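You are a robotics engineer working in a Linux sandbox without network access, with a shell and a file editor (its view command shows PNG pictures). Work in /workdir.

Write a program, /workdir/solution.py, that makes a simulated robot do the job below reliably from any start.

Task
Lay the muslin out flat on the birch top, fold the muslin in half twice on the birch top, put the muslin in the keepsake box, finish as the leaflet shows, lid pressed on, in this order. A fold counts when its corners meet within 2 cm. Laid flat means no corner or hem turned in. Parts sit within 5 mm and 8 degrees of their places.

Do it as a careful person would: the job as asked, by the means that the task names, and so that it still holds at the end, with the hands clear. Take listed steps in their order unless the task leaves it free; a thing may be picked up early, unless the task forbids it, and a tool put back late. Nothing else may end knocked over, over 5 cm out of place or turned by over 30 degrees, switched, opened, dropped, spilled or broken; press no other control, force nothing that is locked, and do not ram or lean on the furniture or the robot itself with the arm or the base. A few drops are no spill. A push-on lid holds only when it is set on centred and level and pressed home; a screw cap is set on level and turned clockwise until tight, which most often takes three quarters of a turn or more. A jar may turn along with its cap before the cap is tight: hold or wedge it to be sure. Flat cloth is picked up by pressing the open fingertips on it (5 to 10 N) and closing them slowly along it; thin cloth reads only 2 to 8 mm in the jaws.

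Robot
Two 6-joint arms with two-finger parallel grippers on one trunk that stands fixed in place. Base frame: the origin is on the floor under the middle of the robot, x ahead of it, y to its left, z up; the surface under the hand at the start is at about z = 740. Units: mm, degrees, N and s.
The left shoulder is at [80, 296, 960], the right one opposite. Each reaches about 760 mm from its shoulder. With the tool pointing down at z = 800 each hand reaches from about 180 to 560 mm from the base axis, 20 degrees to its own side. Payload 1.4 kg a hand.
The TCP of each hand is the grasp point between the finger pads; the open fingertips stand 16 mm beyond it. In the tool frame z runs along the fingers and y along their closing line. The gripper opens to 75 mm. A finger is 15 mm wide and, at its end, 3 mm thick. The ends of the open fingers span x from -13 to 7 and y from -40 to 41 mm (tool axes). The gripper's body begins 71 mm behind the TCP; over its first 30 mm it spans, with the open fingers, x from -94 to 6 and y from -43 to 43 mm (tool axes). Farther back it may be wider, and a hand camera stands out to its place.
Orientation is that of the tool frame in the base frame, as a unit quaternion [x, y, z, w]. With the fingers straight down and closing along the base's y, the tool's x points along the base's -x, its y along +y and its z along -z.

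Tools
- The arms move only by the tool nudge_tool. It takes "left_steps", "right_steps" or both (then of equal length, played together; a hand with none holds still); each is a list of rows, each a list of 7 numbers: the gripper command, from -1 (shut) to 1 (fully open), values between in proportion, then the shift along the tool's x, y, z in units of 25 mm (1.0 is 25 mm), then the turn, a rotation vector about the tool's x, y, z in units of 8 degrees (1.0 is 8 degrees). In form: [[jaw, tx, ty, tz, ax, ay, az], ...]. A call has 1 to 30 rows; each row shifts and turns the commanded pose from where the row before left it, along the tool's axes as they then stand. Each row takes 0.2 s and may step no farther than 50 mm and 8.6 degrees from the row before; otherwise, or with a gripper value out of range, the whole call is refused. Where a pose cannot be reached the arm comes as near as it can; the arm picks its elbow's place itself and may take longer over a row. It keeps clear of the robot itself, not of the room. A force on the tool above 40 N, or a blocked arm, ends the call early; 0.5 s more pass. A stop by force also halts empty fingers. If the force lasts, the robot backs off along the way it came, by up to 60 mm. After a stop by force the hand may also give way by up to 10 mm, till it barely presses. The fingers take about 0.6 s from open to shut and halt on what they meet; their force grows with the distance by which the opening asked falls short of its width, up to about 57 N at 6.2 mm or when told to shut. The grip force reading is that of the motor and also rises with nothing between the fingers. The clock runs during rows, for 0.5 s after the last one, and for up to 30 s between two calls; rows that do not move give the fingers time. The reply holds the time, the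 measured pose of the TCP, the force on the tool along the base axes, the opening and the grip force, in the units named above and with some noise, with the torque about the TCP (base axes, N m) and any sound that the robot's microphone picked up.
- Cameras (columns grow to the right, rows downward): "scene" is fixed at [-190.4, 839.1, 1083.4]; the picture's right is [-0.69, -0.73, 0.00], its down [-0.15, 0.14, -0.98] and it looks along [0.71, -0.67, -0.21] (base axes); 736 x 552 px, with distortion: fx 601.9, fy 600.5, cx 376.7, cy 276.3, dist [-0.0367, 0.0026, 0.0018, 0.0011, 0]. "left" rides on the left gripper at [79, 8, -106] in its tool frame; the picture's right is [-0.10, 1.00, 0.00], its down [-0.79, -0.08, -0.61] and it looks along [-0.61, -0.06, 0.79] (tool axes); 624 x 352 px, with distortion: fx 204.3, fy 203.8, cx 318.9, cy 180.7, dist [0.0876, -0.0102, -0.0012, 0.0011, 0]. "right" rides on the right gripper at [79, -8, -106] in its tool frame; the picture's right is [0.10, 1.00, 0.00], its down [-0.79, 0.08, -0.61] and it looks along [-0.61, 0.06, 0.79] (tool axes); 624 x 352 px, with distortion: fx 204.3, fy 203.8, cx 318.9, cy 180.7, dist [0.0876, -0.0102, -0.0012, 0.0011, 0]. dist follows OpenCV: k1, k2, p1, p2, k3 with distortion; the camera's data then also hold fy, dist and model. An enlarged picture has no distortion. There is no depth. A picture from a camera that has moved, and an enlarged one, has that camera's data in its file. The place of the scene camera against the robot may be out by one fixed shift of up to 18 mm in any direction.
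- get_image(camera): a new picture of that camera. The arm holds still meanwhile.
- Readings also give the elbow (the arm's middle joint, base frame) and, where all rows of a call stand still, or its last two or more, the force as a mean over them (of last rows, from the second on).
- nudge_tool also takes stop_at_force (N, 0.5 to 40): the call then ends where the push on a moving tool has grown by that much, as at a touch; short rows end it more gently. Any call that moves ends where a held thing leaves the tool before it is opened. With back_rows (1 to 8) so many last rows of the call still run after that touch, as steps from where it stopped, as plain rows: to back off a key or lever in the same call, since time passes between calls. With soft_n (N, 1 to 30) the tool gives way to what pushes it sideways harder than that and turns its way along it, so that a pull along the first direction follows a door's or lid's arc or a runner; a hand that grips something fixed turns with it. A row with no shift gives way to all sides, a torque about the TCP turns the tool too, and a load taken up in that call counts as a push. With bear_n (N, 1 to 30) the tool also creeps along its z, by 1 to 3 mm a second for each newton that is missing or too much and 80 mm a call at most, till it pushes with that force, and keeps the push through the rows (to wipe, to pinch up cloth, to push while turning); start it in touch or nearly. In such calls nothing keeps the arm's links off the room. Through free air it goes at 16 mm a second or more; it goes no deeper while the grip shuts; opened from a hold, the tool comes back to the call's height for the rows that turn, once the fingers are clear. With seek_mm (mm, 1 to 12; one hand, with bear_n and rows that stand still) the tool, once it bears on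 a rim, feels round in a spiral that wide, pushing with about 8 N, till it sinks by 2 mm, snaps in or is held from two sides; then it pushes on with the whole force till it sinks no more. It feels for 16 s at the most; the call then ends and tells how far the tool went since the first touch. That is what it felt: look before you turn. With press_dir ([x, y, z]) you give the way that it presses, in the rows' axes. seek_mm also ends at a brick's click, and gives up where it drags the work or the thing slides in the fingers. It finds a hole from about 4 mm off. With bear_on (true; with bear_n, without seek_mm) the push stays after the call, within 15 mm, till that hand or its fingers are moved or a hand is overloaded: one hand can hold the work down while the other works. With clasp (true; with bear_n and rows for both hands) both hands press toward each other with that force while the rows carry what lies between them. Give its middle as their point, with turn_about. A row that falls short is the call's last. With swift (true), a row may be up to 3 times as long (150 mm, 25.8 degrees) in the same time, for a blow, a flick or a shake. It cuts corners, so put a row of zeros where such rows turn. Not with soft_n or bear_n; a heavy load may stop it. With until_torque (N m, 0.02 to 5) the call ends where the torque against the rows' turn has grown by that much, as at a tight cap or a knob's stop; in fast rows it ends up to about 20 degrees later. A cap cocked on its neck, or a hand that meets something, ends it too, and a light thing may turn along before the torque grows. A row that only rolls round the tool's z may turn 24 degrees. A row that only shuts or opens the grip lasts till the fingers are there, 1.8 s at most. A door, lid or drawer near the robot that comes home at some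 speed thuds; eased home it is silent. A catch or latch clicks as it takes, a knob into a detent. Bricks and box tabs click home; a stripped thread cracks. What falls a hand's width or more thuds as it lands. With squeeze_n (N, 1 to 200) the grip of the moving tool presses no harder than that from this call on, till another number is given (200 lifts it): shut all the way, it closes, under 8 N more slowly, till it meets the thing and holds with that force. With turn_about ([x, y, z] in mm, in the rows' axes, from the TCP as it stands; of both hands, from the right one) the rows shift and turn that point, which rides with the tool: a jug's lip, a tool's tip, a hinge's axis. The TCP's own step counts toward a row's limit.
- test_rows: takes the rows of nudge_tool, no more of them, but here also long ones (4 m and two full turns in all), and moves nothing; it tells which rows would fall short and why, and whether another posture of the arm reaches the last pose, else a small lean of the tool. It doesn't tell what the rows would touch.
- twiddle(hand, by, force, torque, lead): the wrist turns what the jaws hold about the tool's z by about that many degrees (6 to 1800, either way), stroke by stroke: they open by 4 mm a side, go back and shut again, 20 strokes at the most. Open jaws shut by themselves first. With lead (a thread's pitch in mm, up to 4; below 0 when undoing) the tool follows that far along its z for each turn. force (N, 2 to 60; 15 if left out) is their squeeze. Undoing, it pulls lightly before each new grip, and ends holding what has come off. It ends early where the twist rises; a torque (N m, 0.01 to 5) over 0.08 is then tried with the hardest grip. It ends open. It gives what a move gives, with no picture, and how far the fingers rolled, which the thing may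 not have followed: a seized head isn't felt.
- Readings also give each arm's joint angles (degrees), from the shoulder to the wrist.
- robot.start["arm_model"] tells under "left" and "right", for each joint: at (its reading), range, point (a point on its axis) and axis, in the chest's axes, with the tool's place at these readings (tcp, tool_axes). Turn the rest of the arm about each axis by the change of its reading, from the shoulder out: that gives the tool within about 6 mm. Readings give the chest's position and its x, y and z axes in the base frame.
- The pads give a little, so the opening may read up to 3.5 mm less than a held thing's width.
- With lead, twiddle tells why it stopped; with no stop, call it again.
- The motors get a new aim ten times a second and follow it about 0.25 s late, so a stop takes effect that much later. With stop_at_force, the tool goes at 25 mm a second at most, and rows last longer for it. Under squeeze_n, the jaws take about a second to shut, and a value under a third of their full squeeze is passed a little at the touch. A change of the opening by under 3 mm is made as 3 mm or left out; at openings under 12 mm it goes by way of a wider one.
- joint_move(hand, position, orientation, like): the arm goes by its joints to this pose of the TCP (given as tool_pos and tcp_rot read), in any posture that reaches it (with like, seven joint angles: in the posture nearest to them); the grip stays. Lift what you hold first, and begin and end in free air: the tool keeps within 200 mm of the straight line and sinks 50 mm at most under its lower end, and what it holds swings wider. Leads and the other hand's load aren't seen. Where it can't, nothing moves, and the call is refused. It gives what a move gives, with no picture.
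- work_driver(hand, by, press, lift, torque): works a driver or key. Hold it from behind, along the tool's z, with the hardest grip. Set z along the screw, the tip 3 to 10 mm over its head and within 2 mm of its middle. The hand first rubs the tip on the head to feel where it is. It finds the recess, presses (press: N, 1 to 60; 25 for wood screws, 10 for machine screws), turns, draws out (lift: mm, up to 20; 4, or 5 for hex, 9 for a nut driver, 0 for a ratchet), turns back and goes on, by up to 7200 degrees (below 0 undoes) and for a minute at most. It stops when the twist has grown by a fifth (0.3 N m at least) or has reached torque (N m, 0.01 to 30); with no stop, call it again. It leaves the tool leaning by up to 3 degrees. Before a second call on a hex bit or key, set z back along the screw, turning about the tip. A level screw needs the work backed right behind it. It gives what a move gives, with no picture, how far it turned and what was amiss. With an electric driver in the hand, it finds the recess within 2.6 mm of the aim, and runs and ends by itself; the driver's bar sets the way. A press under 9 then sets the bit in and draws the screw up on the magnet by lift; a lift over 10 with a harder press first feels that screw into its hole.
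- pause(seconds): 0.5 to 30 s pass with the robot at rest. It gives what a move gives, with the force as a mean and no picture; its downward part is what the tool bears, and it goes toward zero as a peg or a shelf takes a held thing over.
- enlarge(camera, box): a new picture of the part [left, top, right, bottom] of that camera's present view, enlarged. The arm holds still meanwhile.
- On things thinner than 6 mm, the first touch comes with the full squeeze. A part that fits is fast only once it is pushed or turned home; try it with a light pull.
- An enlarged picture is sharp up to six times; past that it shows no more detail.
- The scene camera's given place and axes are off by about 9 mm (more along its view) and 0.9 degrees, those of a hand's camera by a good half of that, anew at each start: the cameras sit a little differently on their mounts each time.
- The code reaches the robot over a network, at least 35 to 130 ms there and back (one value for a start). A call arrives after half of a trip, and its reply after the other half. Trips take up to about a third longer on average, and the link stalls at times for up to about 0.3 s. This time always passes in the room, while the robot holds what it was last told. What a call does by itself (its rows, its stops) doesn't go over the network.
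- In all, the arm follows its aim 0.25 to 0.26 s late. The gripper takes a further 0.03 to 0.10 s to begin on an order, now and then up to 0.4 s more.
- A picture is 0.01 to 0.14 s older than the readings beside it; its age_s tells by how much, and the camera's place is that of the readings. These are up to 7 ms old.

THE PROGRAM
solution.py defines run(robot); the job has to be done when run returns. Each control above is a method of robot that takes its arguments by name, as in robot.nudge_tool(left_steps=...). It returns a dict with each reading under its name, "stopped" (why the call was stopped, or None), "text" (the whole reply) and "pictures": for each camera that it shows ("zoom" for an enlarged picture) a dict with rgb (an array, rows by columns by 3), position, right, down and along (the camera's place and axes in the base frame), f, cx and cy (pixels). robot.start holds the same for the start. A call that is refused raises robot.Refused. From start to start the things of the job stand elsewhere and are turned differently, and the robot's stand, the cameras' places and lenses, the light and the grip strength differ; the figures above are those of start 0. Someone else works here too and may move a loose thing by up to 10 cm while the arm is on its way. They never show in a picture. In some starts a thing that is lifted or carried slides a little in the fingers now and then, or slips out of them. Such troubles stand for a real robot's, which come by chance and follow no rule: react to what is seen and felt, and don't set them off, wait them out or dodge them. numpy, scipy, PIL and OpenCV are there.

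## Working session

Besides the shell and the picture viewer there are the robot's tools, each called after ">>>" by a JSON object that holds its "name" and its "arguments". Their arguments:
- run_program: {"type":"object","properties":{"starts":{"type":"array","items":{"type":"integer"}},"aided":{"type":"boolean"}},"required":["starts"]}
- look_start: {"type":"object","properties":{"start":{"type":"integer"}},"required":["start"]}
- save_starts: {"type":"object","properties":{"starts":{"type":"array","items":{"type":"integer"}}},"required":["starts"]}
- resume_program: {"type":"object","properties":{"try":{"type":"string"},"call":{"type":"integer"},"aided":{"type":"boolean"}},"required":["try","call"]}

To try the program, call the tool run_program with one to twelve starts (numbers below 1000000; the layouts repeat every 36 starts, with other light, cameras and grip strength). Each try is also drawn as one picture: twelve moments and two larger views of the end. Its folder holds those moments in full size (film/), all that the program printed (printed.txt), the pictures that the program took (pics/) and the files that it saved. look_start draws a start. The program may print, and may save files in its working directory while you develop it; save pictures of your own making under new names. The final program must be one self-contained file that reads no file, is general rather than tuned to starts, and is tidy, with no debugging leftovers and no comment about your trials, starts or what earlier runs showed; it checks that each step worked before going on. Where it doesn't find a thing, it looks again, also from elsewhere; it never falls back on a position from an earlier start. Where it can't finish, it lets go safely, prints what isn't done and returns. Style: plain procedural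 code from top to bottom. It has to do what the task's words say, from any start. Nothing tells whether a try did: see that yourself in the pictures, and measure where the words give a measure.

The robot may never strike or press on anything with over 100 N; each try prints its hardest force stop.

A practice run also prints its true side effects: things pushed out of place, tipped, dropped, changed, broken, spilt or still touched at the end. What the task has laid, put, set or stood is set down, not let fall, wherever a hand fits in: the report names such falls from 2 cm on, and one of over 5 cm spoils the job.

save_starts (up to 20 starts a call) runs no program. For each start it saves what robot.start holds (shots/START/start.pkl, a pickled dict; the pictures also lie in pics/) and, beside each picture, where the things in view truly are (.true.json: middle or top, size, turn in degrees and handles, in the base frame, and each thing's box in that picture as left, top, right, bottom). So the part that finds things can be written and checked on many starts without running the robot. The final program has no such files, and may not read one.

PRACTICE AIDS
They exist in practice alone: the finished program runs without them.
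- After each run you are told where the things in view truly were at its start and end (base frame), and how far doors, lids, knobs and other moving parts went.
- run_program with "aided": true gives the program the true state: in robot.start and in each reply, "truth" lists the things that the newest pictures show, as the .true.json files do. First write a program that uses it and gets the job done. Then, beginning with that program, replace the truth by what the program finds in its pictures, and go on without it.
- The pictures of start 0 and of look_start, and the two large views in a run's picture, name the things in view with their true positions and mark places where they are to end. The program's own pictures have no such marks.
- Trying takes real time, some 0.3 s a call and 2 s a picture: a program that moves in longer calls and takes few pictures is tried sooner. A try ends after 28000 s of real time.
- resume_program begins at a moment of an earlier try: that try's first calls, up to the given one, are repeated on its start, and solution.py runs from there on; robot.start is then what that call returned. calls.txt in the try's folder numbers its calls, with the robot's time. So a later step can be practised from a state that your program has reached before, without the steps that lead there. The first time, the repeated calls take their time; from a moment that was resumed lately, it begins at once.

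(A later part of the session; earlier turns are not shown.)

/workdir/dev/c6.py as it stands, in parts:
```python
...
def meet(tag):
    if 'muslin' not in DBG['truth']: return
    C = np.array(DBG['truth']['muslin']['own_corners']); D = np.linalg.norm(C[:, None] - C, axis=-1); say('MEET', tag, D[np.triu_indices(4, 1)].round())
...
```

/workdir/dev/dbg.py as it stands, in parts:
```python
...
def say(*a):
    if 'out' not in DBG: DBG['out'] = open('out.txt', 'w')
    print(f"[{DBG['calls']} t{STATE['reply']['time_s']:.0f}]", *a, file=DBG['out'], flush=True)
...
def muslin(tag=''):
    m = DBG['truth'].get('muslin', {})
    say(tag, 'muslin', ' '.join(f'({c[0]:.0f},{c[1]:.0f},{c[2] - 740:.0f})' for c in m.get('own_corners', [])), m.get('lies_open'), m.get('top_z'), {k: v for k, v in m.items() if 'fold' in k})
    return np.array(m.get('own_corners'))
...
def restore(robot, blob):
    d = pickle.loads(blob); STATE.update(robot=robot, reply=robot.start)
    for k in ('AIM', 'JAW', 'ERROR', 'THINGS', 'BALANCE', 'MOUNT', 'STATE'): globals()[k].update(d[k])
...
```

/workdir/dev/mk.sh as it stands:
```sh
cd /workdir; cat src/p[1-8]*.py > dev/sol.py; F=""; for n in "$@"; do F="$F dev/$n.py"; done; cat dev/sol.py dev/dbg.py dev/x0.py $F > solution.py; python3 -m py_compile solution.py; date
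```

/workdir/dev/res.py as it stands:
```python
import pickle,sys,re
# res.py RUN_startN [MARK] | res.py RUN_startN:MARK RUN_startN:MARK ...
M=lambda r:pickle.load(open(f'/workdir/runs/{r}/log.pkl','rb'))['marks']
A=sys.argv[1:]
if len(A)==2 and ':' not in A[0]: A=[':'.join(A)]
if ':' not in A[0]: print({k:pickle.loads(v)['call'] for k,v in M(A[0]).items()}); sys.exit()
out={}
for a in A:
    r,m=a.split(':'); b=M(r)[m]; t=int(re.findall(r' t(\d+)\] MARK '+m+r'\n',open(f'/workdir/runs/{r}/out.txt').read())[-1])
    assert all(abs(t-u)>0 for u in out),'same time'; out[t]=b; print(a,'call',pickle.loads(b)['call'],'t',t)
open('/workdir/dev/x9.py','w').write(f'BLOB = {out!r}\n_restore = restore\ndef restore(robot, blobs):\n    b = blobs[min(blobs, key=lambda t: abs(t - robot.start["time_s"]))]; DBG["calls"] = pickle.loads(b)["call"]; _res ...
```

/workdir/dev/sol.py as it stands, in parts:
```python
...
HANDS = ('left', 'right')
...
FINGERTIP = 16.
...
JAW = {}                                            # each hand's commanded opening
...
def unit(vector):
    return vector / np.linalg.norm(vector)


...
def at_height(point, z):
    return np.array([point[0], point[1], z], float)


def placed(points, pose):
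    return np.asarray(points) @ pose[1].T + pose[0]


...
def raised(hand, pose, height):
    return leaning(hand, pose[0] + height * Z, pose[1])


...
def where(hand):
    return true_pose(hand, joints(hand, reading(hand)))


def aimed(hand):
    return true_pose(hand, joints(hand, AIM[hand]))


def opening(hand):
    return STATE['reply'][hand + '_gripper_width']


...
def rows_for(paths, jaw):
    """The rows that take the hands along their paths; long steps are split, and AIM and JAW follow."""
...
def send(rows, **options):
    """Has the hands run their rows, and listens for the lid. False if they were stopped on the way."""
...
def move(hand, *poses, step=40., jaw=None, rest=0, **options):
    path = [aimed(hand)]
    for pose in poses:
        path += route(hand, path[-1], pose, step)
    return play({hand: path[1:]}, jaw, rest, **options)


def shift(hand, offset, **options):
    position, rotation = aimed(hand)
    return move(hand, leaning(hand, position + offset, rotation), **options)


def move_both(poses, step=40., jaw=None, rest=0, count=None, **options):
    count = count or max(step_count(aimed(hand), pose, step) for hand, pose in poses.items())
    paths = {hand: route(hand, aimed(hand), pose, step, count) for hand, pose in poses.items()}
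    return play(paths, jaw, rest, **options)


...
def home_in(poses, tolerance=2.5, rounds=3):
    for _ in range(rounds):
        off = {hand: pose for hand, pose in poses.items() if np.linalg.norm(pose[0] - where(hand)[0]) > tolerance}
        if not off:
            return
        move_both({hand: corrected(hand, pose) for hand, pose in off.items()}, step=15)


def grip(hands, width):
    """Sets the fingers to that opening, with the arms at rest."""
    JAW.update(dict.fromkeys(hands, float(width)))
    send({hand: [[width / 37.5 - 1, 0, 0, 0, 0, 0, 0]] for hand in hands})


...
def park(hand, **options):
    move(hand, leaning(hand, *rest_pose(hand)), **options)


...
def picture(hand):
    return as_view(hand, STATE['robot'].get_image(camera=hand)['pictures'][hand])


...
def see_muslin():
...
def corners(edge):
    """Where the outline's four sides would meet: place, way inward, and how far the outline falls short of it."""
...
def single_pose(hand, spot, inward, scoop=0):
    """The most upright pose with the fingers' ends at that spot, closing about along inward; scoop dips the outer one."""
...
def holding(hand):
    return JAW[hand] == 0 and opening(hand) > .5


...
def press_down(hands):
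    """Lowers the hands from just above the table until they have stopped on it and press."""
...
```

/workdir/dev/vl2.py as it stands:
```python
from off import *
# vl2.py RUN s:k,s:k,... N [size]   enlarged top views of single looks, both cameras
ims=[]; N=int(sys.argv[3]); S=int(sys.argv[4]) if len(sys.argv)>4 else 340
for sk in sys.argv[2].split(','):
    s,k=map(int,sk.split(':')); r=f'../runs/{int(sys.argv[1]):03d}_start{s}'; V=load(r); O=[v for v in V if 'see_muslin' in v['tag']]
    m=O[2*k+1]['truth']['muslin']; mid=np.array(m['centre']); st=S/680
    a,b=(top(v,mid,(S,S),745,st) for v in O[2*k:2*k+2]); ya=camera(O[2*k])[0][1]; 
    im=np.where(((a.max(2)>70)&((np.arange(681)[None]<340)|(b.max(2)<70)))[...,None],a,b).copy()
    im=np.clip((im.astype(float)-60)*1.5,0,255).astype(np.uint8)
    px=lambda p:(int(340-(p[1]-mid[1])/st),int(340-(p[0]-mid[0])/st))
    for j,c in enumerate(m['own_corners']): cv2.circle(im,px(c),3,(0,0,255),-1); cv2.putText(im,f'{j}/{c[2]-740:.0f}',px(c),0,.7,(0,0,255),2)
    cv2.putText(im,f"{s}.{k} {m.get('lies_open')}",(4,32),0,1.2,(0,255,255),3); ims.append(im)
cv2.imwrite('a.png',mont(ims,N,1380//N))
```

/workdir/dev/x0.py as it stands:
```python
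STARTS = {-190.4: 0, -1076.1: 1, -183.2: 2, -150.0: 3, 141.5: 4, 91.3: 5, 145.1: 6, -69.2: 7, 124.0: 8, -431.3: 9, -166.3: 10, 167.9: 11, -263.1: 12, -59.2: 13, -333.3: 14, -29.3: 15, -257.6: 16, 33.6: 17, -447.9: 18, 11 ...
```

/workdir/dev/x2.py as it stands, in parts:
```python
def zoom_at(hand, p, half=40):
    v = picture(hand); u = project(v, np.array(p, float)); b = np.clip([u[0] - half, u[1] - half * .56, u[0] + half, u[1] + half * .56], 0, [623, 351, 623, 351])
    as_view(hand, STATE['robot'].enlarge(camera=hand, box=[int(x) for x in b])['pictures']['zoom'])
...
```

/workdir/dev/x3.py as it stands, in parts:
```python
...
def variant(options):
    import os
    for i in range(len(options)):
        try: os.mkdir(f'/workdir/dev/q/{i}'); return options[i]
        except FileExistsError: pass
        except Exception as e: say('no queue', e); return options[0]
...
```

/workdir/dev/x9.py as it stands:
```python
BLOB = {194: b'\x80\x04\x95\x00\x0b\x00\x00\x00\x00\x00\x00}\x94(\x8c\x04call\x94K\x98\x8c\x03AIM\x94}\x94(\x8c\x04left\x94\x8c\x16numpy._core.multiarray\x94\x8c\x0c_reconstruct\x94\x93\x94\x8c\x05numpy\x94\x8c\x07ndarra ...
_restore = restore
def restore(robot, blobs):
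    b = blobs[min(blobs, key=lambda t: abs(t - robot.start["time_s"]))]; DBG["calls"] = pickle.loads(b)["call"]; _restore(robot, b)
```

```bash
cd /workdir/dev; python3 st3.py 75
```

```text
1 0:.26 s-1 x l 1:.29 s1 !F L 2:.52 s-1 L 3:.57 s-1 L 4:.96 g[-2,12,3,4] Sn> 5:.91 g[-4,2,9,3] L 6:.95 g[4,1,-1,4] FLAT F 7:.5 g[4,4,2,5] once [271 275   5   8 272 276.] F 8:.26 g[3,5,12,5] twice [27 20  5 15 24 16.] F stowed [193 196   2  11 195 198.] 9:.38 10:.38 s fetch_muslin -> None 11:.31 s-1 L 12:.35 s-1 L 13:.31 s1 L 14:.59 s-1 L 15:.94 g[4,22,-2,8] Sn> 16:.89 g[-1,12,2,7] L 17:.96 g[2,5,1,13] Sf> 18:.96 g[3,5,1,15] L 19:.87 g[4,4,1,5] x l 20:.85 g[2,3,4,4] x l 21:.85 g[2,3,3,7] L 22:.84 g[1,6,4,20] L 23:.96 g[-1,18,0,13] Sn> !? !R Sf> Sf> Sf> 24:.89 g[-4,7,5,11] L 25:.96 g[4,3,2,4] FLAT F 26:.49 g[4,4,-1,10] once [272 279   7  16 268 274.] F 27:.26 g[5,3,10,5] twice [26 22  6  8 25 20.] F stowed [160 176   7  18 162 179.] 28:.36 29:.36 s1 L 30:.6 s-1 L 31:.86 g[1,6,6,5] x l 32:.94 g[10,26,3,9] Sn< !R Sf> Sf> !R Sf> Sf> !R Sn> Sf> 33:.88 g[-1,17,3,12] x l 34:.91 g[8,20,2,16] L 35:.8 s-1 L 36:.84 s-1 L 37:.82 s-1 L 38:.82 s-1 L 39:.8 s-1 L 40:.82 s-1 L 41:.82 s-1 L 42:.79 s-1 L 43:.82 s-1 L 44:.83 s-1 L 45:.81 s-1 L 46:.84 s-1 L 47:.85 g[10,3,3,28] L 48:.56 s-1 L 49:.67 s1 L 50:.65 s-1 L 51:.68 s-1 L 52:.66 s1 L
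2 0:.22 s-1 L 1:.78 s1 L 2:.96 g[13,8,3,7] Sn< 3:.92 g[-3,6,1,14] x l 4:.96 g[0,5,2,9] FLAT F 5:.5 g[2,3,2,7] once [273 274   5  16 272 273.] F 6:.32 twice [ 50 128  10 151  42 136.] 7:.32 s-1 L 8:.58 s-1 L 9:.87 s-1 L 10:.97 g[3,1,5,5] FLAT F 11:.49 g[4,2,8,2] once [ 17 273 275 260 262   4.] F 12:.26 g[8,3,4,3] twice [18 25 14 11  7 16.] F stowed [  7 122 137 117 132  15.] 13:.33 14:.33 s fetch_muslin -> None 15:.26 s-1 L 16:.44 s-1 L 17:.95 g[8,2,6,1] x l 18:.92 g[7,5,9,8] x l 19:.93 g[8,3,7,9] s1 L 20:.91 g[8,-1,8,9] x l 21:.92 g[7,5,5,12] Sf> 22:.94 g[7,4,3,7] FLAT F 23:.49 g[5,0,3,14] once [264 285  19  26 246 267.] F 24:.33 twice [ 20 143  20 142  16 127.]
3 0:.23 s-1 L 1:.62 s-1 x l 2:.63 s-1 L 3:.95 g[5,9,12,7] Sf< 4:.95 g[4,10,8,7] x l 5:.96 g[4,9,9,9] FLAT F 6:.49 g[4,0,8,5] once [274 274  13   9 265 265.] F 7:.31 twice [149   6  12 150 141   9.] 8:.31 s-1 L 9:.54 s-1 x l 10:.57 s-1 L 11:.96 g[8,7,7,3] FLAT F 12:.48 g[5,5,15,4] once [275 288  38  17 253 264.] f 13:.31 twice [132  16  43 142  90  52.] 14:.31 s-1 L 15:.94 g[-1,10,16,16] Sn> Sf< !R Sf> Sf> !R Sf> Sf> Sf> 16:.93 g[-3,3,18,8] L 17:.96 g[9,3,2,6] FLAT F 18:.52 g[6,0,10,3] once [ 13 255 269 268 283  43.] F 19:.33 twice [134  89 131  46  23  51.]
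4 0:.21 s-1 L 1:.71 s-1 L 2:.86 s-1 x l 3:.85 s-1 x l 4:.84 s-1 x l 5:.81 s1 L 6:.69 s-1 fetch_muslin -> None 7:.32 s-1 L 8:.68 s-1 L 9:.87 g[13,4,6,29] L 10:.81 s1 L 11:.86 g[9,17,6,12] L 12:.96 g[2,19,13,12] Sn> Sf< Sf> 13:.92 g[-1,12,16,10] L 14:.96 g[8,6,-1,18] Sf> 15:.96 g[10,5,-1,7] FLAT F 16:.48 g[4,-2,6,9] once [ 12 271 262 267 259  22.] F 17:.34 twice [ 12 134  29 134  26 160.] 18:.34 s-1 L 19:.94 g[7,10,7,12] Sn> Sf> 20:.93 g[7,-2,11,8] L 21:.87 s-1 x l 22:.85 s-1 L 23:.91 g[12,12,5,1] Sn< !R Sn> 24:.83 s-1 L 25:.85 s-1 L 26:.92 g[5,10,4,2] x l 27:.88 g[3,10,4,4] L 28:.82 s-1 L 29:.91 g[2,7,4,0] x l 30:.87 g[-0,7,1,2] x l 31:.88 s-1 L 32:.87 s-1 x l 33:.88 s-1 L 34:.91 g[4,8,4,2] L 35:.88 g[2,1,5,8] L 36:.92 g[5,8,4,-1] FLAT F 37:.5 g[3,1,6,9] once [272 263  12  12 279 269.] F 38:.31 twice [ 25 122  16 142  18 136.] 39:.31 s-1 L 40:.88 s-1 L 41:.97 g[1,9,11,6] Sn> Sf< 42:.93 g[-0,-1,11,5] L 43:.97 g[8,2,-1,4] FLAT F 44:.5 g[9,3,7,9] once [ 19 262 260 267 267  18.] F 45:.31 twice [ 11 123  21 126  15 141.]
7 0:.22 s-1 L 1:.68 s1 L 2:.96 g[7,5,3,8] FLAT x f 3:.91 g[13,6,5,7] once [265 369 256 239 355 264.] 4:.91 g[13,6,5,7] Sn< 5:.92 g[2,3,2,14] !S x l 6:.95 g[6,2,-2,7] x l 7:.95 g[8,3,1,13] x l 8:.93 g[8,5,7,15] s1 L 9:.97 g[10,4,2,13] Sn< Sf> 10:.95 g[-2,2,0,15] x l 11:.95 g[5,2,4,10] x l 12:.95 g[5,3,6,9] FLAT F 13:.5 g[4,4,10,8] once [259 266  10   7 262 269.] !R F 14:.33 twice [ 42 136  10 144  36 143.] 15:.33 s-1 L 16:.48 s-1 L 17:.79 s-1 L 18:.87 s-1 !R L 19:.94 g[12,19,15,7] Sn< !R Sf> Sf> !R Sn> !R !R Sf> Sf> Sf< 20:.89 g[7,15,10,12] L 21:.95 g[6,8,14,14] Sf< Sf> 22:.93 g[13,5,13,8] L 23:.95 g[18,10,9,5] Sn< 24:.9 g[2,6,7,11] l 25:.3 s1 fetch_muslin -> None 26:.31 s-1 L 27:.68 s-1 !R L 28:.88 g[19,23,28,8] L 29:.83 g[30,3,11,25] !R L 30:.85 g[14,26,25,6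] L 31:.85 g[25,5,9,27] L 32:.85 g[15,25,21,7] L 33:.85 g[23,5,18,26] L 34:.85 g[15,15,25,4] L 35:.87 g[20,5,11,17] L 36:.89 g[17,14,20,7] x l 37:.83 s1 L 38:.9 g[24,5,35,4] Sn< Sf<
9 0:.24 s-1 L 1:.72 s-1 L 2:.83 s-1 L 3:.97 g[10,3,2,11] Sn< Sf> 4:.91 g[-1,-0,2,16] x l 5:.93 g[5,-1,4,18] L 6:.83 s-1 L 7:.97 g[13,1,1,13] Sn< Sf> 8:.92 g[-1,-1,2,16] L 9:.85 s-1 L 10:.97 g[11,2,4,12] Sf> 11:.97 g[13,2,4,7] L 12:.86 s-1 L 13:.96 g[11,2,3,11] FLAT F 14:.51 g[3,4,5,8] once [261 271  26  14 253 262.] F 15:.34 twice [ 12 135  25 137  14 141.] 16:.34 s-1 L 17:.45 s-1 L 18:.51 s1 L 19:.53 s-1 L 20:.81 s-1 L 21:.76 s-1 L 22:.83 s-1 L 23:.81 s-1 L 24:.96 g[3,11,2,10] Sn> !R Sf> 25:.94 g[1,-1,4,17] L 26:.83 s-1 L 27:.94 g[7,3,2,9] FLAT F 28:.5 g[2,5,2,13] once [264 279  29  32 260 272.] F 29:.33 twice [ 16 112  27 111  13 119.] 30:.33 s-1 L 31:.61 s-1 L 32:.69 s-1 L 33:.91 g[4,9,3,18] Sf> 34:.91 g[4,11,2,18] L 35:.94 g[2,15,8,8] Sn> 36:.89 g[-4,11,14,6] L 37:.92 g[10,12,-1,16] Sn< !R !R Sn> Sf> 38:.9 g[2,8,-3,21] L 39:.92 g[-3,13,4,9] Sn> 40:.88 g[-4,7,9,6] L 41:.91 g[6,4,-1,13] Sf> 42:.91 g[5,7,-2,16] L 43:.94 g[-1,12,9,6] Sn> 44:.87 g[-5,8,17,4] L 45:.91 g[8,11,-0,10] L 46:.94 g[-1,15,10,7] Sn> 47:.88 g[-3,7,17,6] L 48:.92 g[7,6,0,11] L 49:.94 g[2,7,11,8] FLAT F 50:.49 g[4,6,16,6] once [ 16 259 263 247 252  24.] F 51:.3 twice [ 17  29 116  18 100  92.]
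17 0:.23 s-1 L 1:.84 g[1,4,10,10] L 2:.94 g[10,33,5,5] Sn< !R !R Sn> 3:.88 g[-2,19,-1,10] x l 4:.9 g[6,24,11,6] L 5:.94 g[8,2,-1,5] L 6:.94 g[2,14,10,2] Sn> Sf< 7:.92 g[-3,-0,8,1] L 8:.97 g[11,2,-1,2] Sn< 9:.9 g[-5,-1,-2,8] L 10:.95 g[-0,14,1,1] Sn> 11:.92 g[-1,-3,3,0] L 12:.95 g[9,2,2,-0] FLAT F 13:.5 g[3,4,5,6] once [275 267   9   8 282 274.] F 14:.25 g[4,3,4,3] twice [31 25  9 31 28 29.] F stowed [174 185  41  13 145 154.] 15:.36 16:.36 s1 !F x l 17:.34 s-1 L 18:.33 s-1 L 19:.49 s-1 x l 20:.5 s-1 x l 21:.51 s-1 L 22:.39 s1 L 23:.78 s-1 L 24:.95 g[3,7,1,3] FLAT F 25:.49 g[6,1,12,4] once [274 283  17  17 260 269.] F 26:.3 twice [ 32  21 156  21 124 139.] 27:.3 s-1 L 28:.44 s-1 x l 29:.44 s-1 L 30:.52 s-1 L 31:.88 g[-8,17,2,10] Sn> Sf> 32:.87 g[2,11,2,-4] L 33:.64 s-1 L 34:.54 s-1 L 35:.63 s-1 L 36:.61 s-1 L 37:.49 s-1 L 38:.37 s-1 L 39:.54 s-1 L 40:.64 s-1 L 41:.76 s-1 L 42:.93 g[6,5,9,10] FLAT F 43:.49 g[2,4,6,9] once [274 279  17  10 258 262.] !R F 44:.3 twice [138  16  18 153 120  33.]
24 0:.24 s-1 L 1:.59 s-1 x l 2:.6 s-1 x l 3:.61 s-1 L 4:.62 s-1 !R L 5:.96 g[10,7,8,6] Sn< 6:.91 g[-5,7,6,10] x l 7:.94 g[-0,6,2,8] L 8:.87 s-1 x l 9:.85 s-1 !R L 10:.94 g[15,0,5,7] Sn< 11:.9 g[-6,-2,5,13] x l 12:.93 g[2,-3,5,13] L 13:.43 s-1 L 14:.55 s-1 L 15:.8 s-1 L 16:.87 s-1 L 17:.79 s-1 L 18:.76 s-1 L 19:.79 s-1 L 20:.78 s-1 L 21:.79 s-1 L 22:.8 s-1 L 23:.8 s-1 L
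34 !S 0:.24 s-1 L 1:.69 s1 L 2:.79 s1 L 3:.85 g[,6,-13,,2,15] s1 L 4:.9 g[,7,-20,,3,15] Sf> 5:.9 g[,7,-19,,3,14] s1 L 6:.86 g[7,-9,6,5] s1 L 7:.9 g[,9,-15,,3,15] Sf> 8:.9 g[,8,-15,,4,15] s1 L 9:.79 s1 L 10:.85 g[14,-11,,4,13] s1 L 11:.9 g[13,-9,2,17] Sn< Sf> 12:.9 g[12,-0,-1,19] s1 L 13:.93 g[18,1,4,11] Sn< 14:.9 g[5,-0,0,17] s1 L 15:.93 g[16,1,1,13] Sn< Sf> 16:.9 g[7,0,1,17] s1 L 17:.93 g[20,-3,2,13] Sn< Sf> 18:.9 g[11,-1,-1,18] s1 L 19:.94 g[12,2,2,11] FLAT x f 20:.91 g[11,8,2,11] once [275 374 221 261 338 253.] 21:.91 g[11,8,1,12] Sn< Sn> Sf> 22:.92 g[12,-6,5,7] s1 L 23:.91 g[6,-1,3,8] s1 L 24:.91 g[8,2,3,7] s1 L 25:.87 g[4,-5,5,8] s-1 x l 26:.9 g[10,-3,4,19] Sn< Sf> 27:.88 g[6,-5,0,24] s1 L 28:.88 g[5,-7,4,23] s1 L 29:.89 g[0,-5,4,21] s-1 L 30:.86 s-1 L 31:.97 g[9,2,8,21] Sf> 32:.97 g[9,2,8,21] s1 L 33:.95 g[13,-3,8,21] Sn< Sf> 34:.91 g[3,-4,6,24] s1 L 35:.94 g[12,-1,7,24] Sf> 36:.94 g[12,-2,7,24] s1 L 37:.93 g[15,-3,7,23] Sn< Sf> 38:.89 g[13,-6,6,24] s1 L 39:.93 g[18,-3,8,21] Sn< Sf> 40:.9 g[10,-4,5,25] s-1 L 41:.69 s-1 L 42:.95 g[13,-1,4,21] Sf> 43:.95 g[13,-1,4,21] s1 L 44:.96 g[18,3,5,19] Sn< Sf>
35 0:.2 s-1 x l 1:.23 s-1 L 2:.65 s-1 x l 3:.7 s-1 x l 4:.74 s-1 x l 5:.84 s-1 x l 6:.93 g[-0,5,7,4] L 7:.97 g[4,6,0,4] FLAT F 8:.49 g[4,7,5,3] once [275 276   3   7 276 276.] F 9:.26 g[4,2,9,5] twice [14 15  3 24 14 18.] F stowed [133 153 139  24  10  16.] 10:.28 11:.28 s fetch_muslin -> None 12:.29 s-1 L 13:.47 s1 L 14:.51 s1 L 15:.62 s fetch_muslin -> None 16:.48 s-1 L 17:.5 s-1 L 18:.66 s-1 L 19:.92 g[14,6,1,36] Sn< Sf> 20:.88 g[7,-1,-1,44] L 21:.83 s-1 L 22:.93 g[11,4,-0,33] Sf> 23:.93 g[12,4,1,36] L 24:.85 g[3,4,10,7] L 25:.94 g[10,2,1,37] Sf> 26:.94 g[11,2,2,37] L 27:.87 g[6,2,11,2] L 28:.87 g[3,7,1,25] L 29:.95 g[2,37,7,0] Sn> 30:.91 g[-2,4,12,-2] L 31:.97 g[7,3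,0,11] FLAT F 32:.5 g[3,5,12,5] once [ 27 284 260 258 235  25.] F 33:.26 g[5,3,8,5] twice [20 29 10 43 26 27.] F stowed [ 24 208 197 187 175  26.] 34:.34 35:.34 s fetch_muslin -> None 36:.35 s-1 x l 37:.35 s1 L 38:.38 s-1 L 39:.58 s-1 L 40:.92 g[3,6,2,11] Sf> 41:.92 g[3,6,2,9] L 42:.96 g[1,9,8,5] FLAT F 43:.49 g[2,5,4,12] once [ 17 283 266 269 253  22.] F 44:.31 twice [164   8  25 159 144  24.]
```

```bash
cd /workdir/dev; python3 vl2.py 75 2:5,2:6,3:6,3:7,4:16,4:17,7:13,7:14,9:14,9:15,17:25,17:26,35:8,35:9,35:10,1:9 4 340; grep -h -A6 'look 5 \|look 6 ' ../runs/075_start2/out.txt | cut -c1-200 | head -30
```

```text
[210 t249] look 5 muslin (438,228,7) (432,-45,2) (416,-45,3) (434,227,5) 0.5 767.0 {}
[210 t249] MARK look5
[210 t249]    area 0.50 size [135.5 279.9] gaps [2. 3. 2. 7.] off
[210 t249] MEET once [273. 274.   5.  16. 272. 273.]
[218 t261]    pressed [(3, -21)]
[220 t264]   pinch True [(1.4, 55.0), (74.8, 0.1)] (array([363., -29., 756.]), -1, 8)
[226 t273]   fold_again -> True
[229 t277] look 6 muslin (444,191,6) (394,187,4) (492,72,1) (435,195,5) 0.32 766.0 {}
[229 t277] MARK look6
[229 t277]    area 0.31 size [180.  181.5] tips [([307, 88], 3.6), ([431, 19], 1.4), ([487, 74], 0.1), ([443, 189], 1.7), ([310, 196], 0.5)]
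[229 t277] MEET twice [ 50. 128.  10. 151.  42. 136.]
[232 t278] look 7 muslin (444,191,6) (394,187,4) (492,72,1) (435,195,5) 0.32 766.0 {}
[232 t278] MARK look7
[232 t278]    area 0.31 size [178.3 180.9] tips [([309, 86], 3.8), ([434, 21], 2.0), ([487, 74], 0.1), ([443, 189], 1.7), ([309, 195], 0.5)]
```

View /workdir/dev/a.png

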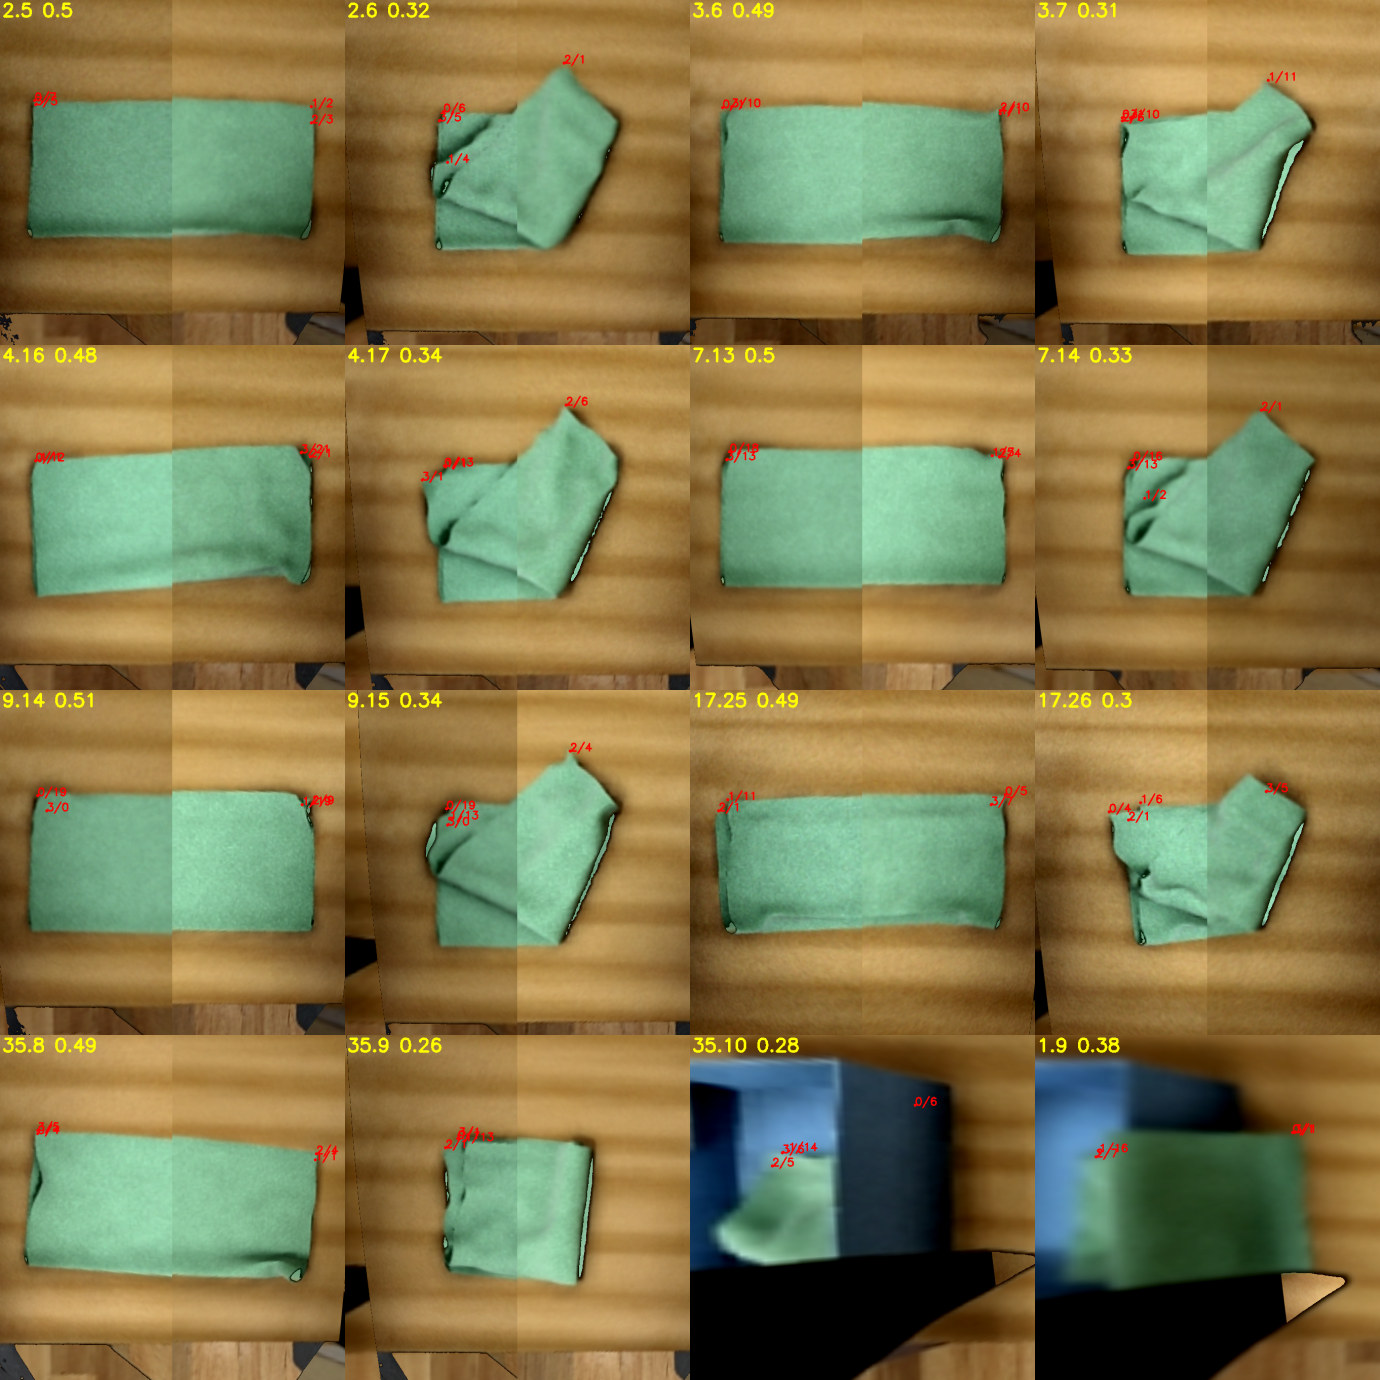

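```bash
cd /workdir/runs; for f in 075_start*/out.txt; do echo $f | cut -d/ -f1; awk '/pressed/{p=$0} /pinch/{q=$0} /look .*muslin/{m=$0} /fold_again ->|stow_muslin ->/{pp=p;qq=q;mm=m;k=$3} /MEET twice|MEET stowed/{sub(/.*pressed/,"",pp); sub(/.*pinch/,"",qq); sub(/.*muslin/,"",mm); sub(/.*MEET/,""); print "  ",$0, pp, substr(qq,7,12), substr(mm,1,58)}' $f; done
```

```text
075_start1
    twice [27. 20.  5. 15. 24. 16.]  [(4, -25)] [(1.8, 54.9)  (434,229,1) (437,-42,1) (430,-46,3) (429,230,1) 0.5 754.0
    stowed [193. 196.   2.  11. 195. 198.]  [(3, -22)] [(2.1, 55.0)  (435,186,1) (418,199,17) (416,192,4) (430,186,1) 0.26 763
    twice [26. 22.  6.  8. 25. 20.]  [(4, -22)] [(1.8, 48.7)  (440,230,6) (438,-42,1) (423,-48,1) (434,226,5) 0.49 755.
    stowed [160. 176.   7.  18. 162. 179.]  [(3, -18)] [(1.8, 55.2)  (438,189,1) (424,195,22) (422,197,14) (433,186,1) 0.26 76
075_start17
    twice [31. 25.  9. 31. 28. 29.]  [(3, -22)] [(1.7, 55.0)  (425,224,5) (419,-51,1) (421,-43,1) (420,231,1) 0.5 752.0
    stowed [174. 185.  41.  13. 145. 154.]  [(4, -24)] [(2.0, 54.8)  (418,184,7) (388,188,2) (405,189,28) (416,190,1) 0.25 768
    twice [ 32.  21. 156.  21. 124. 139.]  [(3, -20)] [(1.7, 55.6)  (425,-46,5) (420,228,11) (409,237,1) (415,-32,7) 0.49 762
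    twice [138.  16.  18. 153. 120.  33.]  [(3, -23)] [(1.7, 54.5)  (401,242,1) (417,-32,4) (415,-36,13) (405,226,4) 0.49 760
075_start2
    twice [ 50. 128.  10. 151.  42. 136.]  [(3, -21)] [(1.4, 55.0)  (438,228,7) (432,-45,2) (416,-45,3) (434,227,5) 0.5 767.0
    twice [18. 25. 14. 11.  7. 16.]  [(2, -24)] [(1.7, 55.6)  (431,234,1) (436,221,10) (428,-39,5) (432,-41,5) 0.49 754
    stowed [  7. 122. 137. 117. 132.  15.]  [(3, -21)] [(2.0, 55.0)  (424,192,1) (428,178,11) (422,169,10) (425,184,13) 0.26 7
    twice [ 20. 143.  20. 142.  16. 127.]  [(2, -16)] [(1.4, 49.0)  (437,232,2) (429,-32,4) (412,-52,1) (431,214,4) 0.49 766.
075_start24
075_start3
    twice [149.   6.  12. 150. 141.   9.]  [(3, -25)] [(1.7, 49.2)  (432,221,1) (426,-53,1) (429,-53,10) (433,212,10) 0.49 75
    twice [132.  16.  43. 142.  90.  52.]  [(3, -19)] [(0.7, 55.9)  (403,233,1) (413,-42,1) (423,-54,7) (433,210,1) 0.48 756.
    twice [134.  89. 131.  46.  23.  51.]  [(3, -31)] [(1.7, 55.8)  (443,-26,1) (445,-39,4) (436,229,6) (394,239,1) 0.52 755.
075_start34
075_start35
    twice [14. 15.  3. 24. 14. 18.]  [(2, -23)] [(1.6, 56.0)  (435,218,4) (409,-56,1) (415,-57,4) (438,218,5) 0.49 765.
    stowed [133. 153. 139.  24.  10.  16.]  [(3, -18)] [(2.8, 55.9)  (438,178,1) (436,171,13) (429,190,1) (441,177,1) 0.26 760
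    twice [20. 29. 10. 43. 26. 27.]  [(3, -18)] [(2.3, 56.4)  (431,-51,9) (427,-25,17) (428,233,6) (425,209,1) 0.5 757.
    stowed [ 24. 208. 197. 187. 175.  26.]  [(3, -16)] [(2.1, 56.3)  (424,165,10) (411,156,23) (422,193,4) (421,166,1) 0.26 77
    twice [164.   8.  25. 159. 144.  24.]  [(3, -19)] [(1.6, 55.9)  (419,-55,14) (430,-42,13) (435,227,6) (420,211,4) 0.49 75
075_start4
    twice [ 12. 134.  29. 134.  26. 160.]  [(3, -22)] [(1.5, 59.4)  (428,223,12) (428,219,1) (432,-48,1) (436,-39,21) 0.48 76
    twice [ 25. 122.  16. 142.  18. 136.]  [(4, -22)] [(1.5, 58.4)  (423,227,1) (433,-45,1) (426,-36,4) (414,233,6) 0.5 756.0
    twice [ 11. 123.  21. 126.  15. 141.]  [(3, -22)] [(1.5, 58.8)  (435,219,18) (429,225,1) (432,-42,1) (437,-41,18) 0.5 760
075_start7
    twice [ 42. 136.  10. 144.  36. 143.]  [(5, -28)] [(1.7, 58.2)  (439,124,18) (435,-135,5) (434,-142,4) (431,127,13) 0.5 7
075_start9
    twice [ 12. 135.  25. 137.  14. 141.]  [(4, -23)] [(1.5, 53.0)  (437,223,19) (428,-38,19) (429,-48,9) (422,214,0) 0.51 75
    twice [ 16. 112.  27. 111.  13. 119.]  [(5, -26)] [(1.5, 52.7)  (430,223,5) (433,-41,4) (404,-55,1) (402,217,1) 0.5 751.0
    twice [ 17.  29. 116.  18. 100.  92.]  [(5, -25)] [(1.8, 52.7)  (427,233,1) (437,221,3) (433,-26,12) (412,-30,1) 0.49 760
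```

```bash
cd /workdir/dev; cat vp.py; cat x3.py; cat x2.py x4.py | head -60; cat off.py
```

```text
from off import *
# vp.py RUN_startN:call,call,... N   pictures taken at these calls
ims=[]
for a in sys.argv[1:-1]:
    r,cs=a.split(':'); V=load('../runs/'+r)
    for c in map(int,cs.split(',')):
        v=min(V,key=lambda v:abs(v['call']-c)); ims.append(label(cv2.resize(bgr(v),(624,352)),f"{r} {v['call']} {v['hand']} {v['tag'][-1]}"))
N=int(sys.argv[-1]); cv2.imwrite('a.png',mont(ims,N,min(624,1380//N)))
def slope(h): return round(float(np.degrees(np.arcsin(where(h)[1][2, 1]))), 2)
def variant(options):
    import os
    for i in range(len(options)):
        try: os.mkdir(f'/workdir/dev/q/{i}'); return options[i]
        except FileExistsError: pass
        except Exception as e: say('no queue', e); return options[0]
def pinch2(poses, width=38., press=12.):
    move_both({hand: raised(hand, pose, 100) for hand, pose in poses.items()}, jaw=width)
    near = {hand: (pose[0] + 14 * Z, pose[1]) for hand, pose in poses.items()}
    log = lambda t: say('  ', t, [(slope(h), where(h)[0] - poses[h][0]) for h in poses], grips())
    move_both(near, step=25); home_in(near, 1.5, 3); log('near')
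    lift(poses, -14 - press, step=6); log('pressed')
    grip(poses, 0); log('shut')
    lift(poses, 14 + press, step=12); log('up')
    return all(map(holding, poses))
def zoom_at(hand, p, half=40):
    v = picture(hand); u = project(v, np.array(p, float)); b = np.clip([u[0] - half, u[1] - half * .56, u[0] + half, u[1] + half * .56], 0, [623, 351, 623, 351])
    as_view(hand, STATE['robot'].enlarge(camera=hand, box=[int(x) for x in b])['pictures']['zoom'])
def tip_pose(h, p, z, yaw): return next(filter(None, (pinch_pose(h, at_height(p, TABLE + z), yaw, k) for k in (0, 8, 16, 24, 32, 40))))
def gaze(h, p, yaw, pitch=20, back=60, half=70):
    R = downward(yaw, pitch); move(h, leaning(h, p + R @ [-25, 0, -back], R), jaw=75, rest=2); zoom_at(h, p, half)
def shake(hands, v, n):
    rows = {}
    for h in hands:
        d = AIM[h][1].T @ np.array(v, float) / 25; rows[h + '_steps'] = [[-1, *(s * d).tolist(), 0, 0, 0] for s in [1, -1] * n] + [[-1, 0, 0, 0, 0, 0, 0]] * 4
    STATE['reply'] = STATE['robot'].nudge_tool(swift=True, **rows)
def down_at(h, p, z, yaw, jaw=0):
    move(h, tip_pose(h, p, 60, yaw), jaw=jaw); move(h, tip_pose(h, p, 10, yaw), step=20); home_in({h: tip_pose(h, p, 10, yaw)}, 1.5)
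    shift(h, (z - 10) * Z, step=5); state(h, 'down')
def inspect(tag, k):
    picture('right'); c = muslin(tag)[k]; h = 'left' if c[1] > lane()[1] else 'right'
    move(h, leaning(h, c + [0, -25 * SIDE[h], 75], downward(-80 * SIDE[h], 5)), jaw=75, rest=2); zoom_at(h, c, 90); muslin('   seen'); shift(h, 80 * Z)
def plough(edge, key, roll=1.5):
    point, inward, gap = corners(edge)[key]
    hand = key[1]; park(HANDS[hand == 'left'])
    pose = single_pose(hand, point + min(2 * gap + 16, 80) * inward, inward)
    if not pose: say('  no pose'); return
    out = -pose[1][:, 1] * np.sign(pose[1][:, 1] @ inward)
    pose = pose[0], turn(roll * np.cross(out, Z)) @ pose[1]
    near = {hand: (pose[0] + 14 * Z, pose[1])}
    move(hand, raised(hand, pose, 80), jaw=12); move_both(near, step=25); home_in(near, 2, 3); press_down([hand])
    position, rotation = aimed(hand); rows = []
    for width in np.linspace(12, 75, 8)[1:].tolist() + [75]:
        rows += rows_for({hand: [(position + (width - 12) / 2 * out, rotation)]}, width)[hand]
    STATE['reply'] = STATE['robot'].nudge_tool(**{hand + '_steps': rows})
    say('  plough', key, round(gap), 'yaw', round(bearing(-pose[1][:, 0])), 'out', round(bearing(out)), 'slope', slope(hand), where(hand)[0] - pose[0]); zoom_at(hand, point + gap * inward, 70)
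    lift([hand], 100, step=25)
import sys,pickle,json,glob; sys.path.insert(0,'/workdir/dev')
import sol
from sol import *
from mont import mont
np.set_printoptions(precision=1,suppress=True,linewidth=220)
def truth(s):
    T={}
    for c in ['scene','left','right']:
        for t in json.load(open(f'/workdir/shots/{s%36}/pics/000_{c}.true.json'))['things']: T.setdefault(t['name'],t)
    return T
def load(run):
    L=pickle.load(open(run+'/log.pkl','rb')); ERROR.update({h:np.r_[e,0,0,0][:15] for h,e in L['error'].items()}); THINGS.update(L['things']); MOUNT.update(L['mount'])
    for v in L['views']: v['rgb']=cv2.imdecode(v['png'],1)*v['gain']
    return L['views']
def bgr(v): return np.clip(v['rgb'][:,:,::-1]*135,0,255).astype(np.uint8).copy()
def top(v,mid=(440,50),size=(400,400),z=743,step=1):
    u=project(v,ground(mid,size,z,step)).astype(np.float32); return cv2.remap(bgr(v),u[...,0],u[...,1],cv2.INTER_LINEAR)[::-1,::-1].copy()
def label(im,t): cv2.putText(im,str(t),(4,16),0,.55,(0,255,255),2); return im
def runs(n): return sorted(glob.glob(f'/workdir/runs/{int(n):03d}_start*'),key=lambda r:int(r.split('start')[-1]))
def sno(r): return int(r.split('start')[-1])
def load10(r):
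    V=load(r); e,t=pickle.load(open(r+'/cal.pkl','rb')); ERROR.update(e); THINGS.update(t); return V
```

```bash
cd /workdir/dev; grep -h 'end; real' ../runs/075_start*/out.txt | tr '\n' ' '; echo; cat e32.py; sed -n '/^def stow_muslin/,$p' p3_v5.py; for r in 063 064 065 066 067; do for f in ../runs/${r}_start*/out.txt; do echo $f $(grep -h 'variant\|MEET' $f | cut -d']' -f2- | tr '\n' ' '); done; done; ls ../runs | tail -30 | tr '\n' ' '
```

```text
[1181 t1586] end; real 2127 [1011 t1295] end; real 1828 [591 t734] end; real 970 [624 t784] end; real 1025 [501 t641] end; real 794 [888 t1152] end; real 1694 [996 t1317] end; real 1752 [1054 t1384] end; real 1773 [876 t1151] end; real 1440 [1095 t1400] end; real 1798 
def main(robot):
    restore(robot, BLOB); part, lean, twist, h = .52, 57, -10, 24; width, depth, roll = variant([(46, 18, 4), (46, 18, 7), (54, 21, 5), (46, 18, 4), (46, 18, 7), (54, 21, 5)]); say('variant', width, depth, roll); STATE['folding'] = 1
    picture('left'); park('right'); slide_box(THINGS['box'][0] + 50 * Y); views, edge = see_muslin(); meet('start'); C0 = muslin()
    found = corners(edge)
    ends = {h: found[-1, h][0] + part * (found[1, h][0] - found[-1, h][0]) for h in HANDS}
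    along = unit(ends['left'] - ends['right']); yaw = bearing(along) - 90
    spot, goal = ends['right'] + depth * along, ends['left'] - 42 * along
    move('right', leaning('right', at_height([300, -160], 900), downward(60, 30)))
    grasp = single_pose('left', spot, along); R = turn(roll * heading(yaw)) @ grasp[1]; grasp = placed([0, 0, 16], grasp) - R @ [0, 0, 16] + np.radians(roll) * width / 2 * Z, R; assert pinch({'left': grasp}, width); zoom_at('right', spot + 20 * Z, 60); C1 = muslin('pinched')
    drag = (C0 - C1)[[0, 3]].mean(0); say('drag', drag); goal = ends['left'] - at_height(drag, 0) - (depth + drag @ along - 9 + h / 8) * along
    Rot = lambda l: downward(yaw, 0, -l) @ turn(twist * l / lean * Z)
    def go(way):
        play({'left': [leaning('left', spot + p * (goal - spot) + z * Z - R @ [0, 0, FINGERTIP], R) for p, z, l in way for R in [Rot(l)]]})
    go([(.02, 25, 0), (.06, 42, 0), (.12, 60, 0), (.2, 76, 0), (.3, 90, 0), (.4, 98, lean * .15), (.5, 100, lean * .3),
        (.58, 96, lean * .45), (.66, 89, lean * .6), (.74, 80, lean * .75), (.82, 69, lean * .9), (.89, max(57, h), lean), (.95, max(44, h), lean), (1, h, lean), (1, h, lean)])
    R = Rot(lean); home_in({'left': (goal + h * Z - R @ [0, 0, FINGERTIP], R)}); state('left')
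    move('right', leaning('right', at_height([300, -60], 830), downward(70, 35)))
    let_go(['left'], along); zoom_at('right', goal - 30 * along + 15 * Z, 70)
    views, edge = see_muslin(); meet('twice'); mark('twice')
def stow_muslin(edge):
    """Scoops up the folded muslin by its open end, draws it over the rim and lays it in the front of the box."""
    found = corners(edge)
    near, far = found[-1, 'left'][0], found[1, 'left'][0]
    inward = np.cross(unit(far - near), Z)
    park('right')
    width, depth, scoop, part = STATE['stow']
    grasp = single_pose('left', near + part * (far - near) + depth * inward, inward, scoop)
    if not grasp or not pinch({'left': grasp}, width):
        return False
    box = THINGS['box']
    way = [(grasp[0] + [0, y, z], turn(-lean * X) @ grasp[1]) for y, z, lean in ((5, 40, 5), (10, 90, 5), (25, 140, 0))]
    way += [(placed([-25 + 135 * (part - .5), y, z], box), box[1] @ downward(0, 0, -lean))
            for y, z, lean in ((-130, 195, 0), (-70, 180, 5), (-10, 140, 15), (28, 90, 25), (48, 42, 25))]
    move('left', *(leaning('left', *pose) for pose in way[:3]), step=22); picture('left'); muslin('up')
    move('left', *(leaning('left', *pose) for pose in way[3:]), step=22); picture('left'); muslin('in')
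    held = holding('left')
    grip(['left'], 30)
    lift(['left'], 110, step=30)
    return held
../runs/063_start0/out.txt variant (7, 3, (40, 14, 7, 'rim')) MEET start [269. 273. 9. 7. 270. 274.] MEET twice [ 8. 9. 9. 5. 14. 12.] MEET stowed [65. 88. 12. 31. 69. 94.]
../runs/064_start0/out.txt variant (9, 3, (40, 14, 7, 'in')) MEET start [269. 273. 9. 7. 270. 274.] MEET twice [ 8. 7. 9. 6. 15. 10.] MEET stowed [113. 142. 133. 130. 95. 37.]
../runs/065_start0/out.txt variant (8, 0.44, (46, 18, 9, 0.5)) MEET start [269. 273. 9. 7. 270. 274.] MEET twice [12. 12. 9. 1. 17. 16.] MEET stowed [20. 21. 12. 2. 29. 30.]
../runs/066_start0/out.txt variant (8, 0.4, (46, 18, 12, 0.62)) MEET start [269. 273. 9. 7. 270. 274.] MEET twice [27. 15. 8. 16. 21. 14.] MEET stowed [24. 12. 6. 19. 22. 16.]
../runs/067_start0/out.txt variant (8, 0.44, (54, 22, 9, 0.62)) MEET start [269. 273. 9. 7. 270. 274.] MEET twice [13. 11. 8. 5. 18. 15.] MEET stowed [26. 30. 28. 4. 51. 55.]
072_start35 072_start5 072_start7 072_start8 073_start14 073_start15 073_start24 073_start3 073_start34 073_start7 074_start1 074_start17 074_start2 074_start24 074_start3 074_start34 074_start35 074_start4 074_start7 074_start9 075_start1 075_start17 075_start2 075_start24 075_start3 075_start34 075_start35 075_start4 075_start7 075_start9 
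```

```bash
cd /workdir
python3 dev/res.py 075_start2:look5 075_start3:look6 075_start35:look8 075_start1:look7
cat > dev/c7.py <<'E'
def ends_at(hand): return placed([0, 0, FINGERTIP], where(hand))
def closeup(hand, half=50): zoom_at(hand, ends_at(hand) + 8 * Z, half)
def scoop(hand, hem, inward, w0, out0, roll, ease, follow, shots=True):
    pose = single_pose(hand, hem + (w0 / 2 - out0) * inward, inward, roll)
    u = unit(at_height(pose[1][:, 1], 0)); u *= np.sign(u @ inward)
    def note(t):
        c = (ends_at(hand) - hem) @ u; w = opening(hand)
        say('    ', t, 'outer %.1f inner %.1f w %.1f z %.1f aim-u %.1f aim-z %.1f slope %.1f' % (c - w / 2, c + w / 2, w, ends_at(hand)[2] - 740, (aimed(hand)[0] - where(hand)[0]) @ u, (aimed(hand)[0] - where(hand)[0])[2], np.degrees(np.arcsin((where(hand)[1][:, 1] * np.sign(where(hand)[1][:, 1] @ u))[2]))))
        if shots: closeup(hand)
    move(hand, raised(hand, pose, 100), jaw=w0)
    near = {hand: (pose[0] + 14 * Z, pose[1])}; move_both(near, step=25); home_in(near, 1.5, 3); aim = aimed(hand)
    press_down([hand])
    if ease: shift(hand, ease * Z, step=6)
    note('down'); inner = ends_at(hand) @ u + w0 / 2
    for w in np.linspace(w0, 12, 5)[1:]:
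        lack = inner - (ends_at(hand) @ u + w / 2); p, R = aimed(hand)
        w1 = JAW[hand]
        rows = []
        for k in (1, 2): rows += rows_for({hand: [(p + follow * lack * k / 2 * u, R)]}, w1 + (w - w1) * k / 2)[hand]
        send({hand: rows}); note('close')
    grip([hand], 0); note('shut')
    move(hand, (at_height(where(hand)[0], aim[0][2]), aim[1]), step=12); note('up')
    return holding(hand)
E
cat > dev/e51.py <<'E'
def main(robot):
    restore(robot, BLOB); v = variant([(46, 5, 8, 0, 0), (46, 12, 3, 0, 1), (60, 15, 2, 0, 1), (46, 12, 3, 10, 1)]); say('variant', v)
    views, edge = see_muslin(); meet('start'); found = corners(edge)
    right, left = (.55 * found[-1, hand][0] + .45 * found[1, hand][0] for hand in HANDS[::-1]); along = unit(left - right)
    park('right'); scoop('left', right, along, *v); picture('left'); muslin('pinched')
    shift('left', 50 * Z + 15 * along, step=15); closeup('left', 110); shift('left', 60 * Z + 50 * along, step=15); closeup('left', 200); muslin('lifted')
E
rm -rf dev/q; mkdir dev/q; chmod 777 dev/q; bash dev/mk.sh x1 x3 x4 c5 c6 c7 x9 e51
```

```text
075_start2:look5 call 210 t 249
075_start3:look6 call 234 t 282
075_start35:look8 call 307 t 358
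075_start1:look7 call 253 t 315
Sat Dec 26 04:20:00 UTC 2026
```

>>> {"name": "resume_program", "arguments": {"try": "075_start2", "call": 210, "aided": true}}

```text
start 2: the program ran to its end; ended at 263 s after 11 calls; force stops 0; side effects: none; picture: runs/076_start2/film.png
truly, at the start (base frame, mm): muslin middle [455.0, 46.0, 760.0], its own corners [[371.0, 82.0, 749.0], [409.0, -1.0, 741.0], [529.0, 8.0, 742.0], [467.0, 124.0, 741.0]], 22% lying open; birch top top [536.0, -5.0, 740.0], turned -90.0 degrees; keepsake box inside top [375.0, 315.0, 744.0], turned -90.0 degrees; little tray middle [561.0, -171.0, 756.0], turned -114.0 degrees; tooth tin middle [568.0, -422.0, 756.0], turned 80.0 degrees; toy brick middle [460.0, -394.0, 758.0], turned -90.0 degrees; keepsake lid middle [348.0, -226.0, 769.0], turned 95.0 degrees; keepsake box middle [375.0, 315.0, 775.0], turned -90.0 degrees; lid board middle [440.0, -275.0, 743.0], turned -90.0 degrees
truly, at the end (base frame, mm): muslin middle [367.0, 92.0, 743.0], its own corners [[438.0, 228.0, 747.0], [432.0, -45.0, 742.0], [416.0, -45.0, 742.0], [434.0, 227.0, 745.0]], 50% lying open; birch top top [536.0, -5.0, 740.0], turned -90.0 degrees; keepsake box inside top [377.0, 423.0, 744.0], turned -90.0 degrees; little tray middle [561.0, -171.0, 756.0], turned -114.0 degrees; tooth tin middle [568.0, -422.0, 756.0], turned 81.0 degrees; toy brick middle [460.0, -394.0, 758.0], turned -90.0 degrees; keepsake lid middle [313.0, -242.0, 768.0], turned 90.0 degrees; lid board middle [440.0, -275.0, 743.0], turned -90.0 degrees; pink baby t-shirt middle [741.0, 88.0, 770.0], its own corners (two of the hem, then the upper outer ends) [[681.0, 52.0, 742.0], [722.0, 73.0,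 741.0], [817.0, 38.0, 744.0], [698.0, 179.0, 741.0]], the middle of its top edge [816.0, 132.0, 749.0], 24% lying open; leaflet middle [747.0, -266.0, 873.0], turned -89.0 degrees
EXC NameError: name 'zoom_at' is not defined
```

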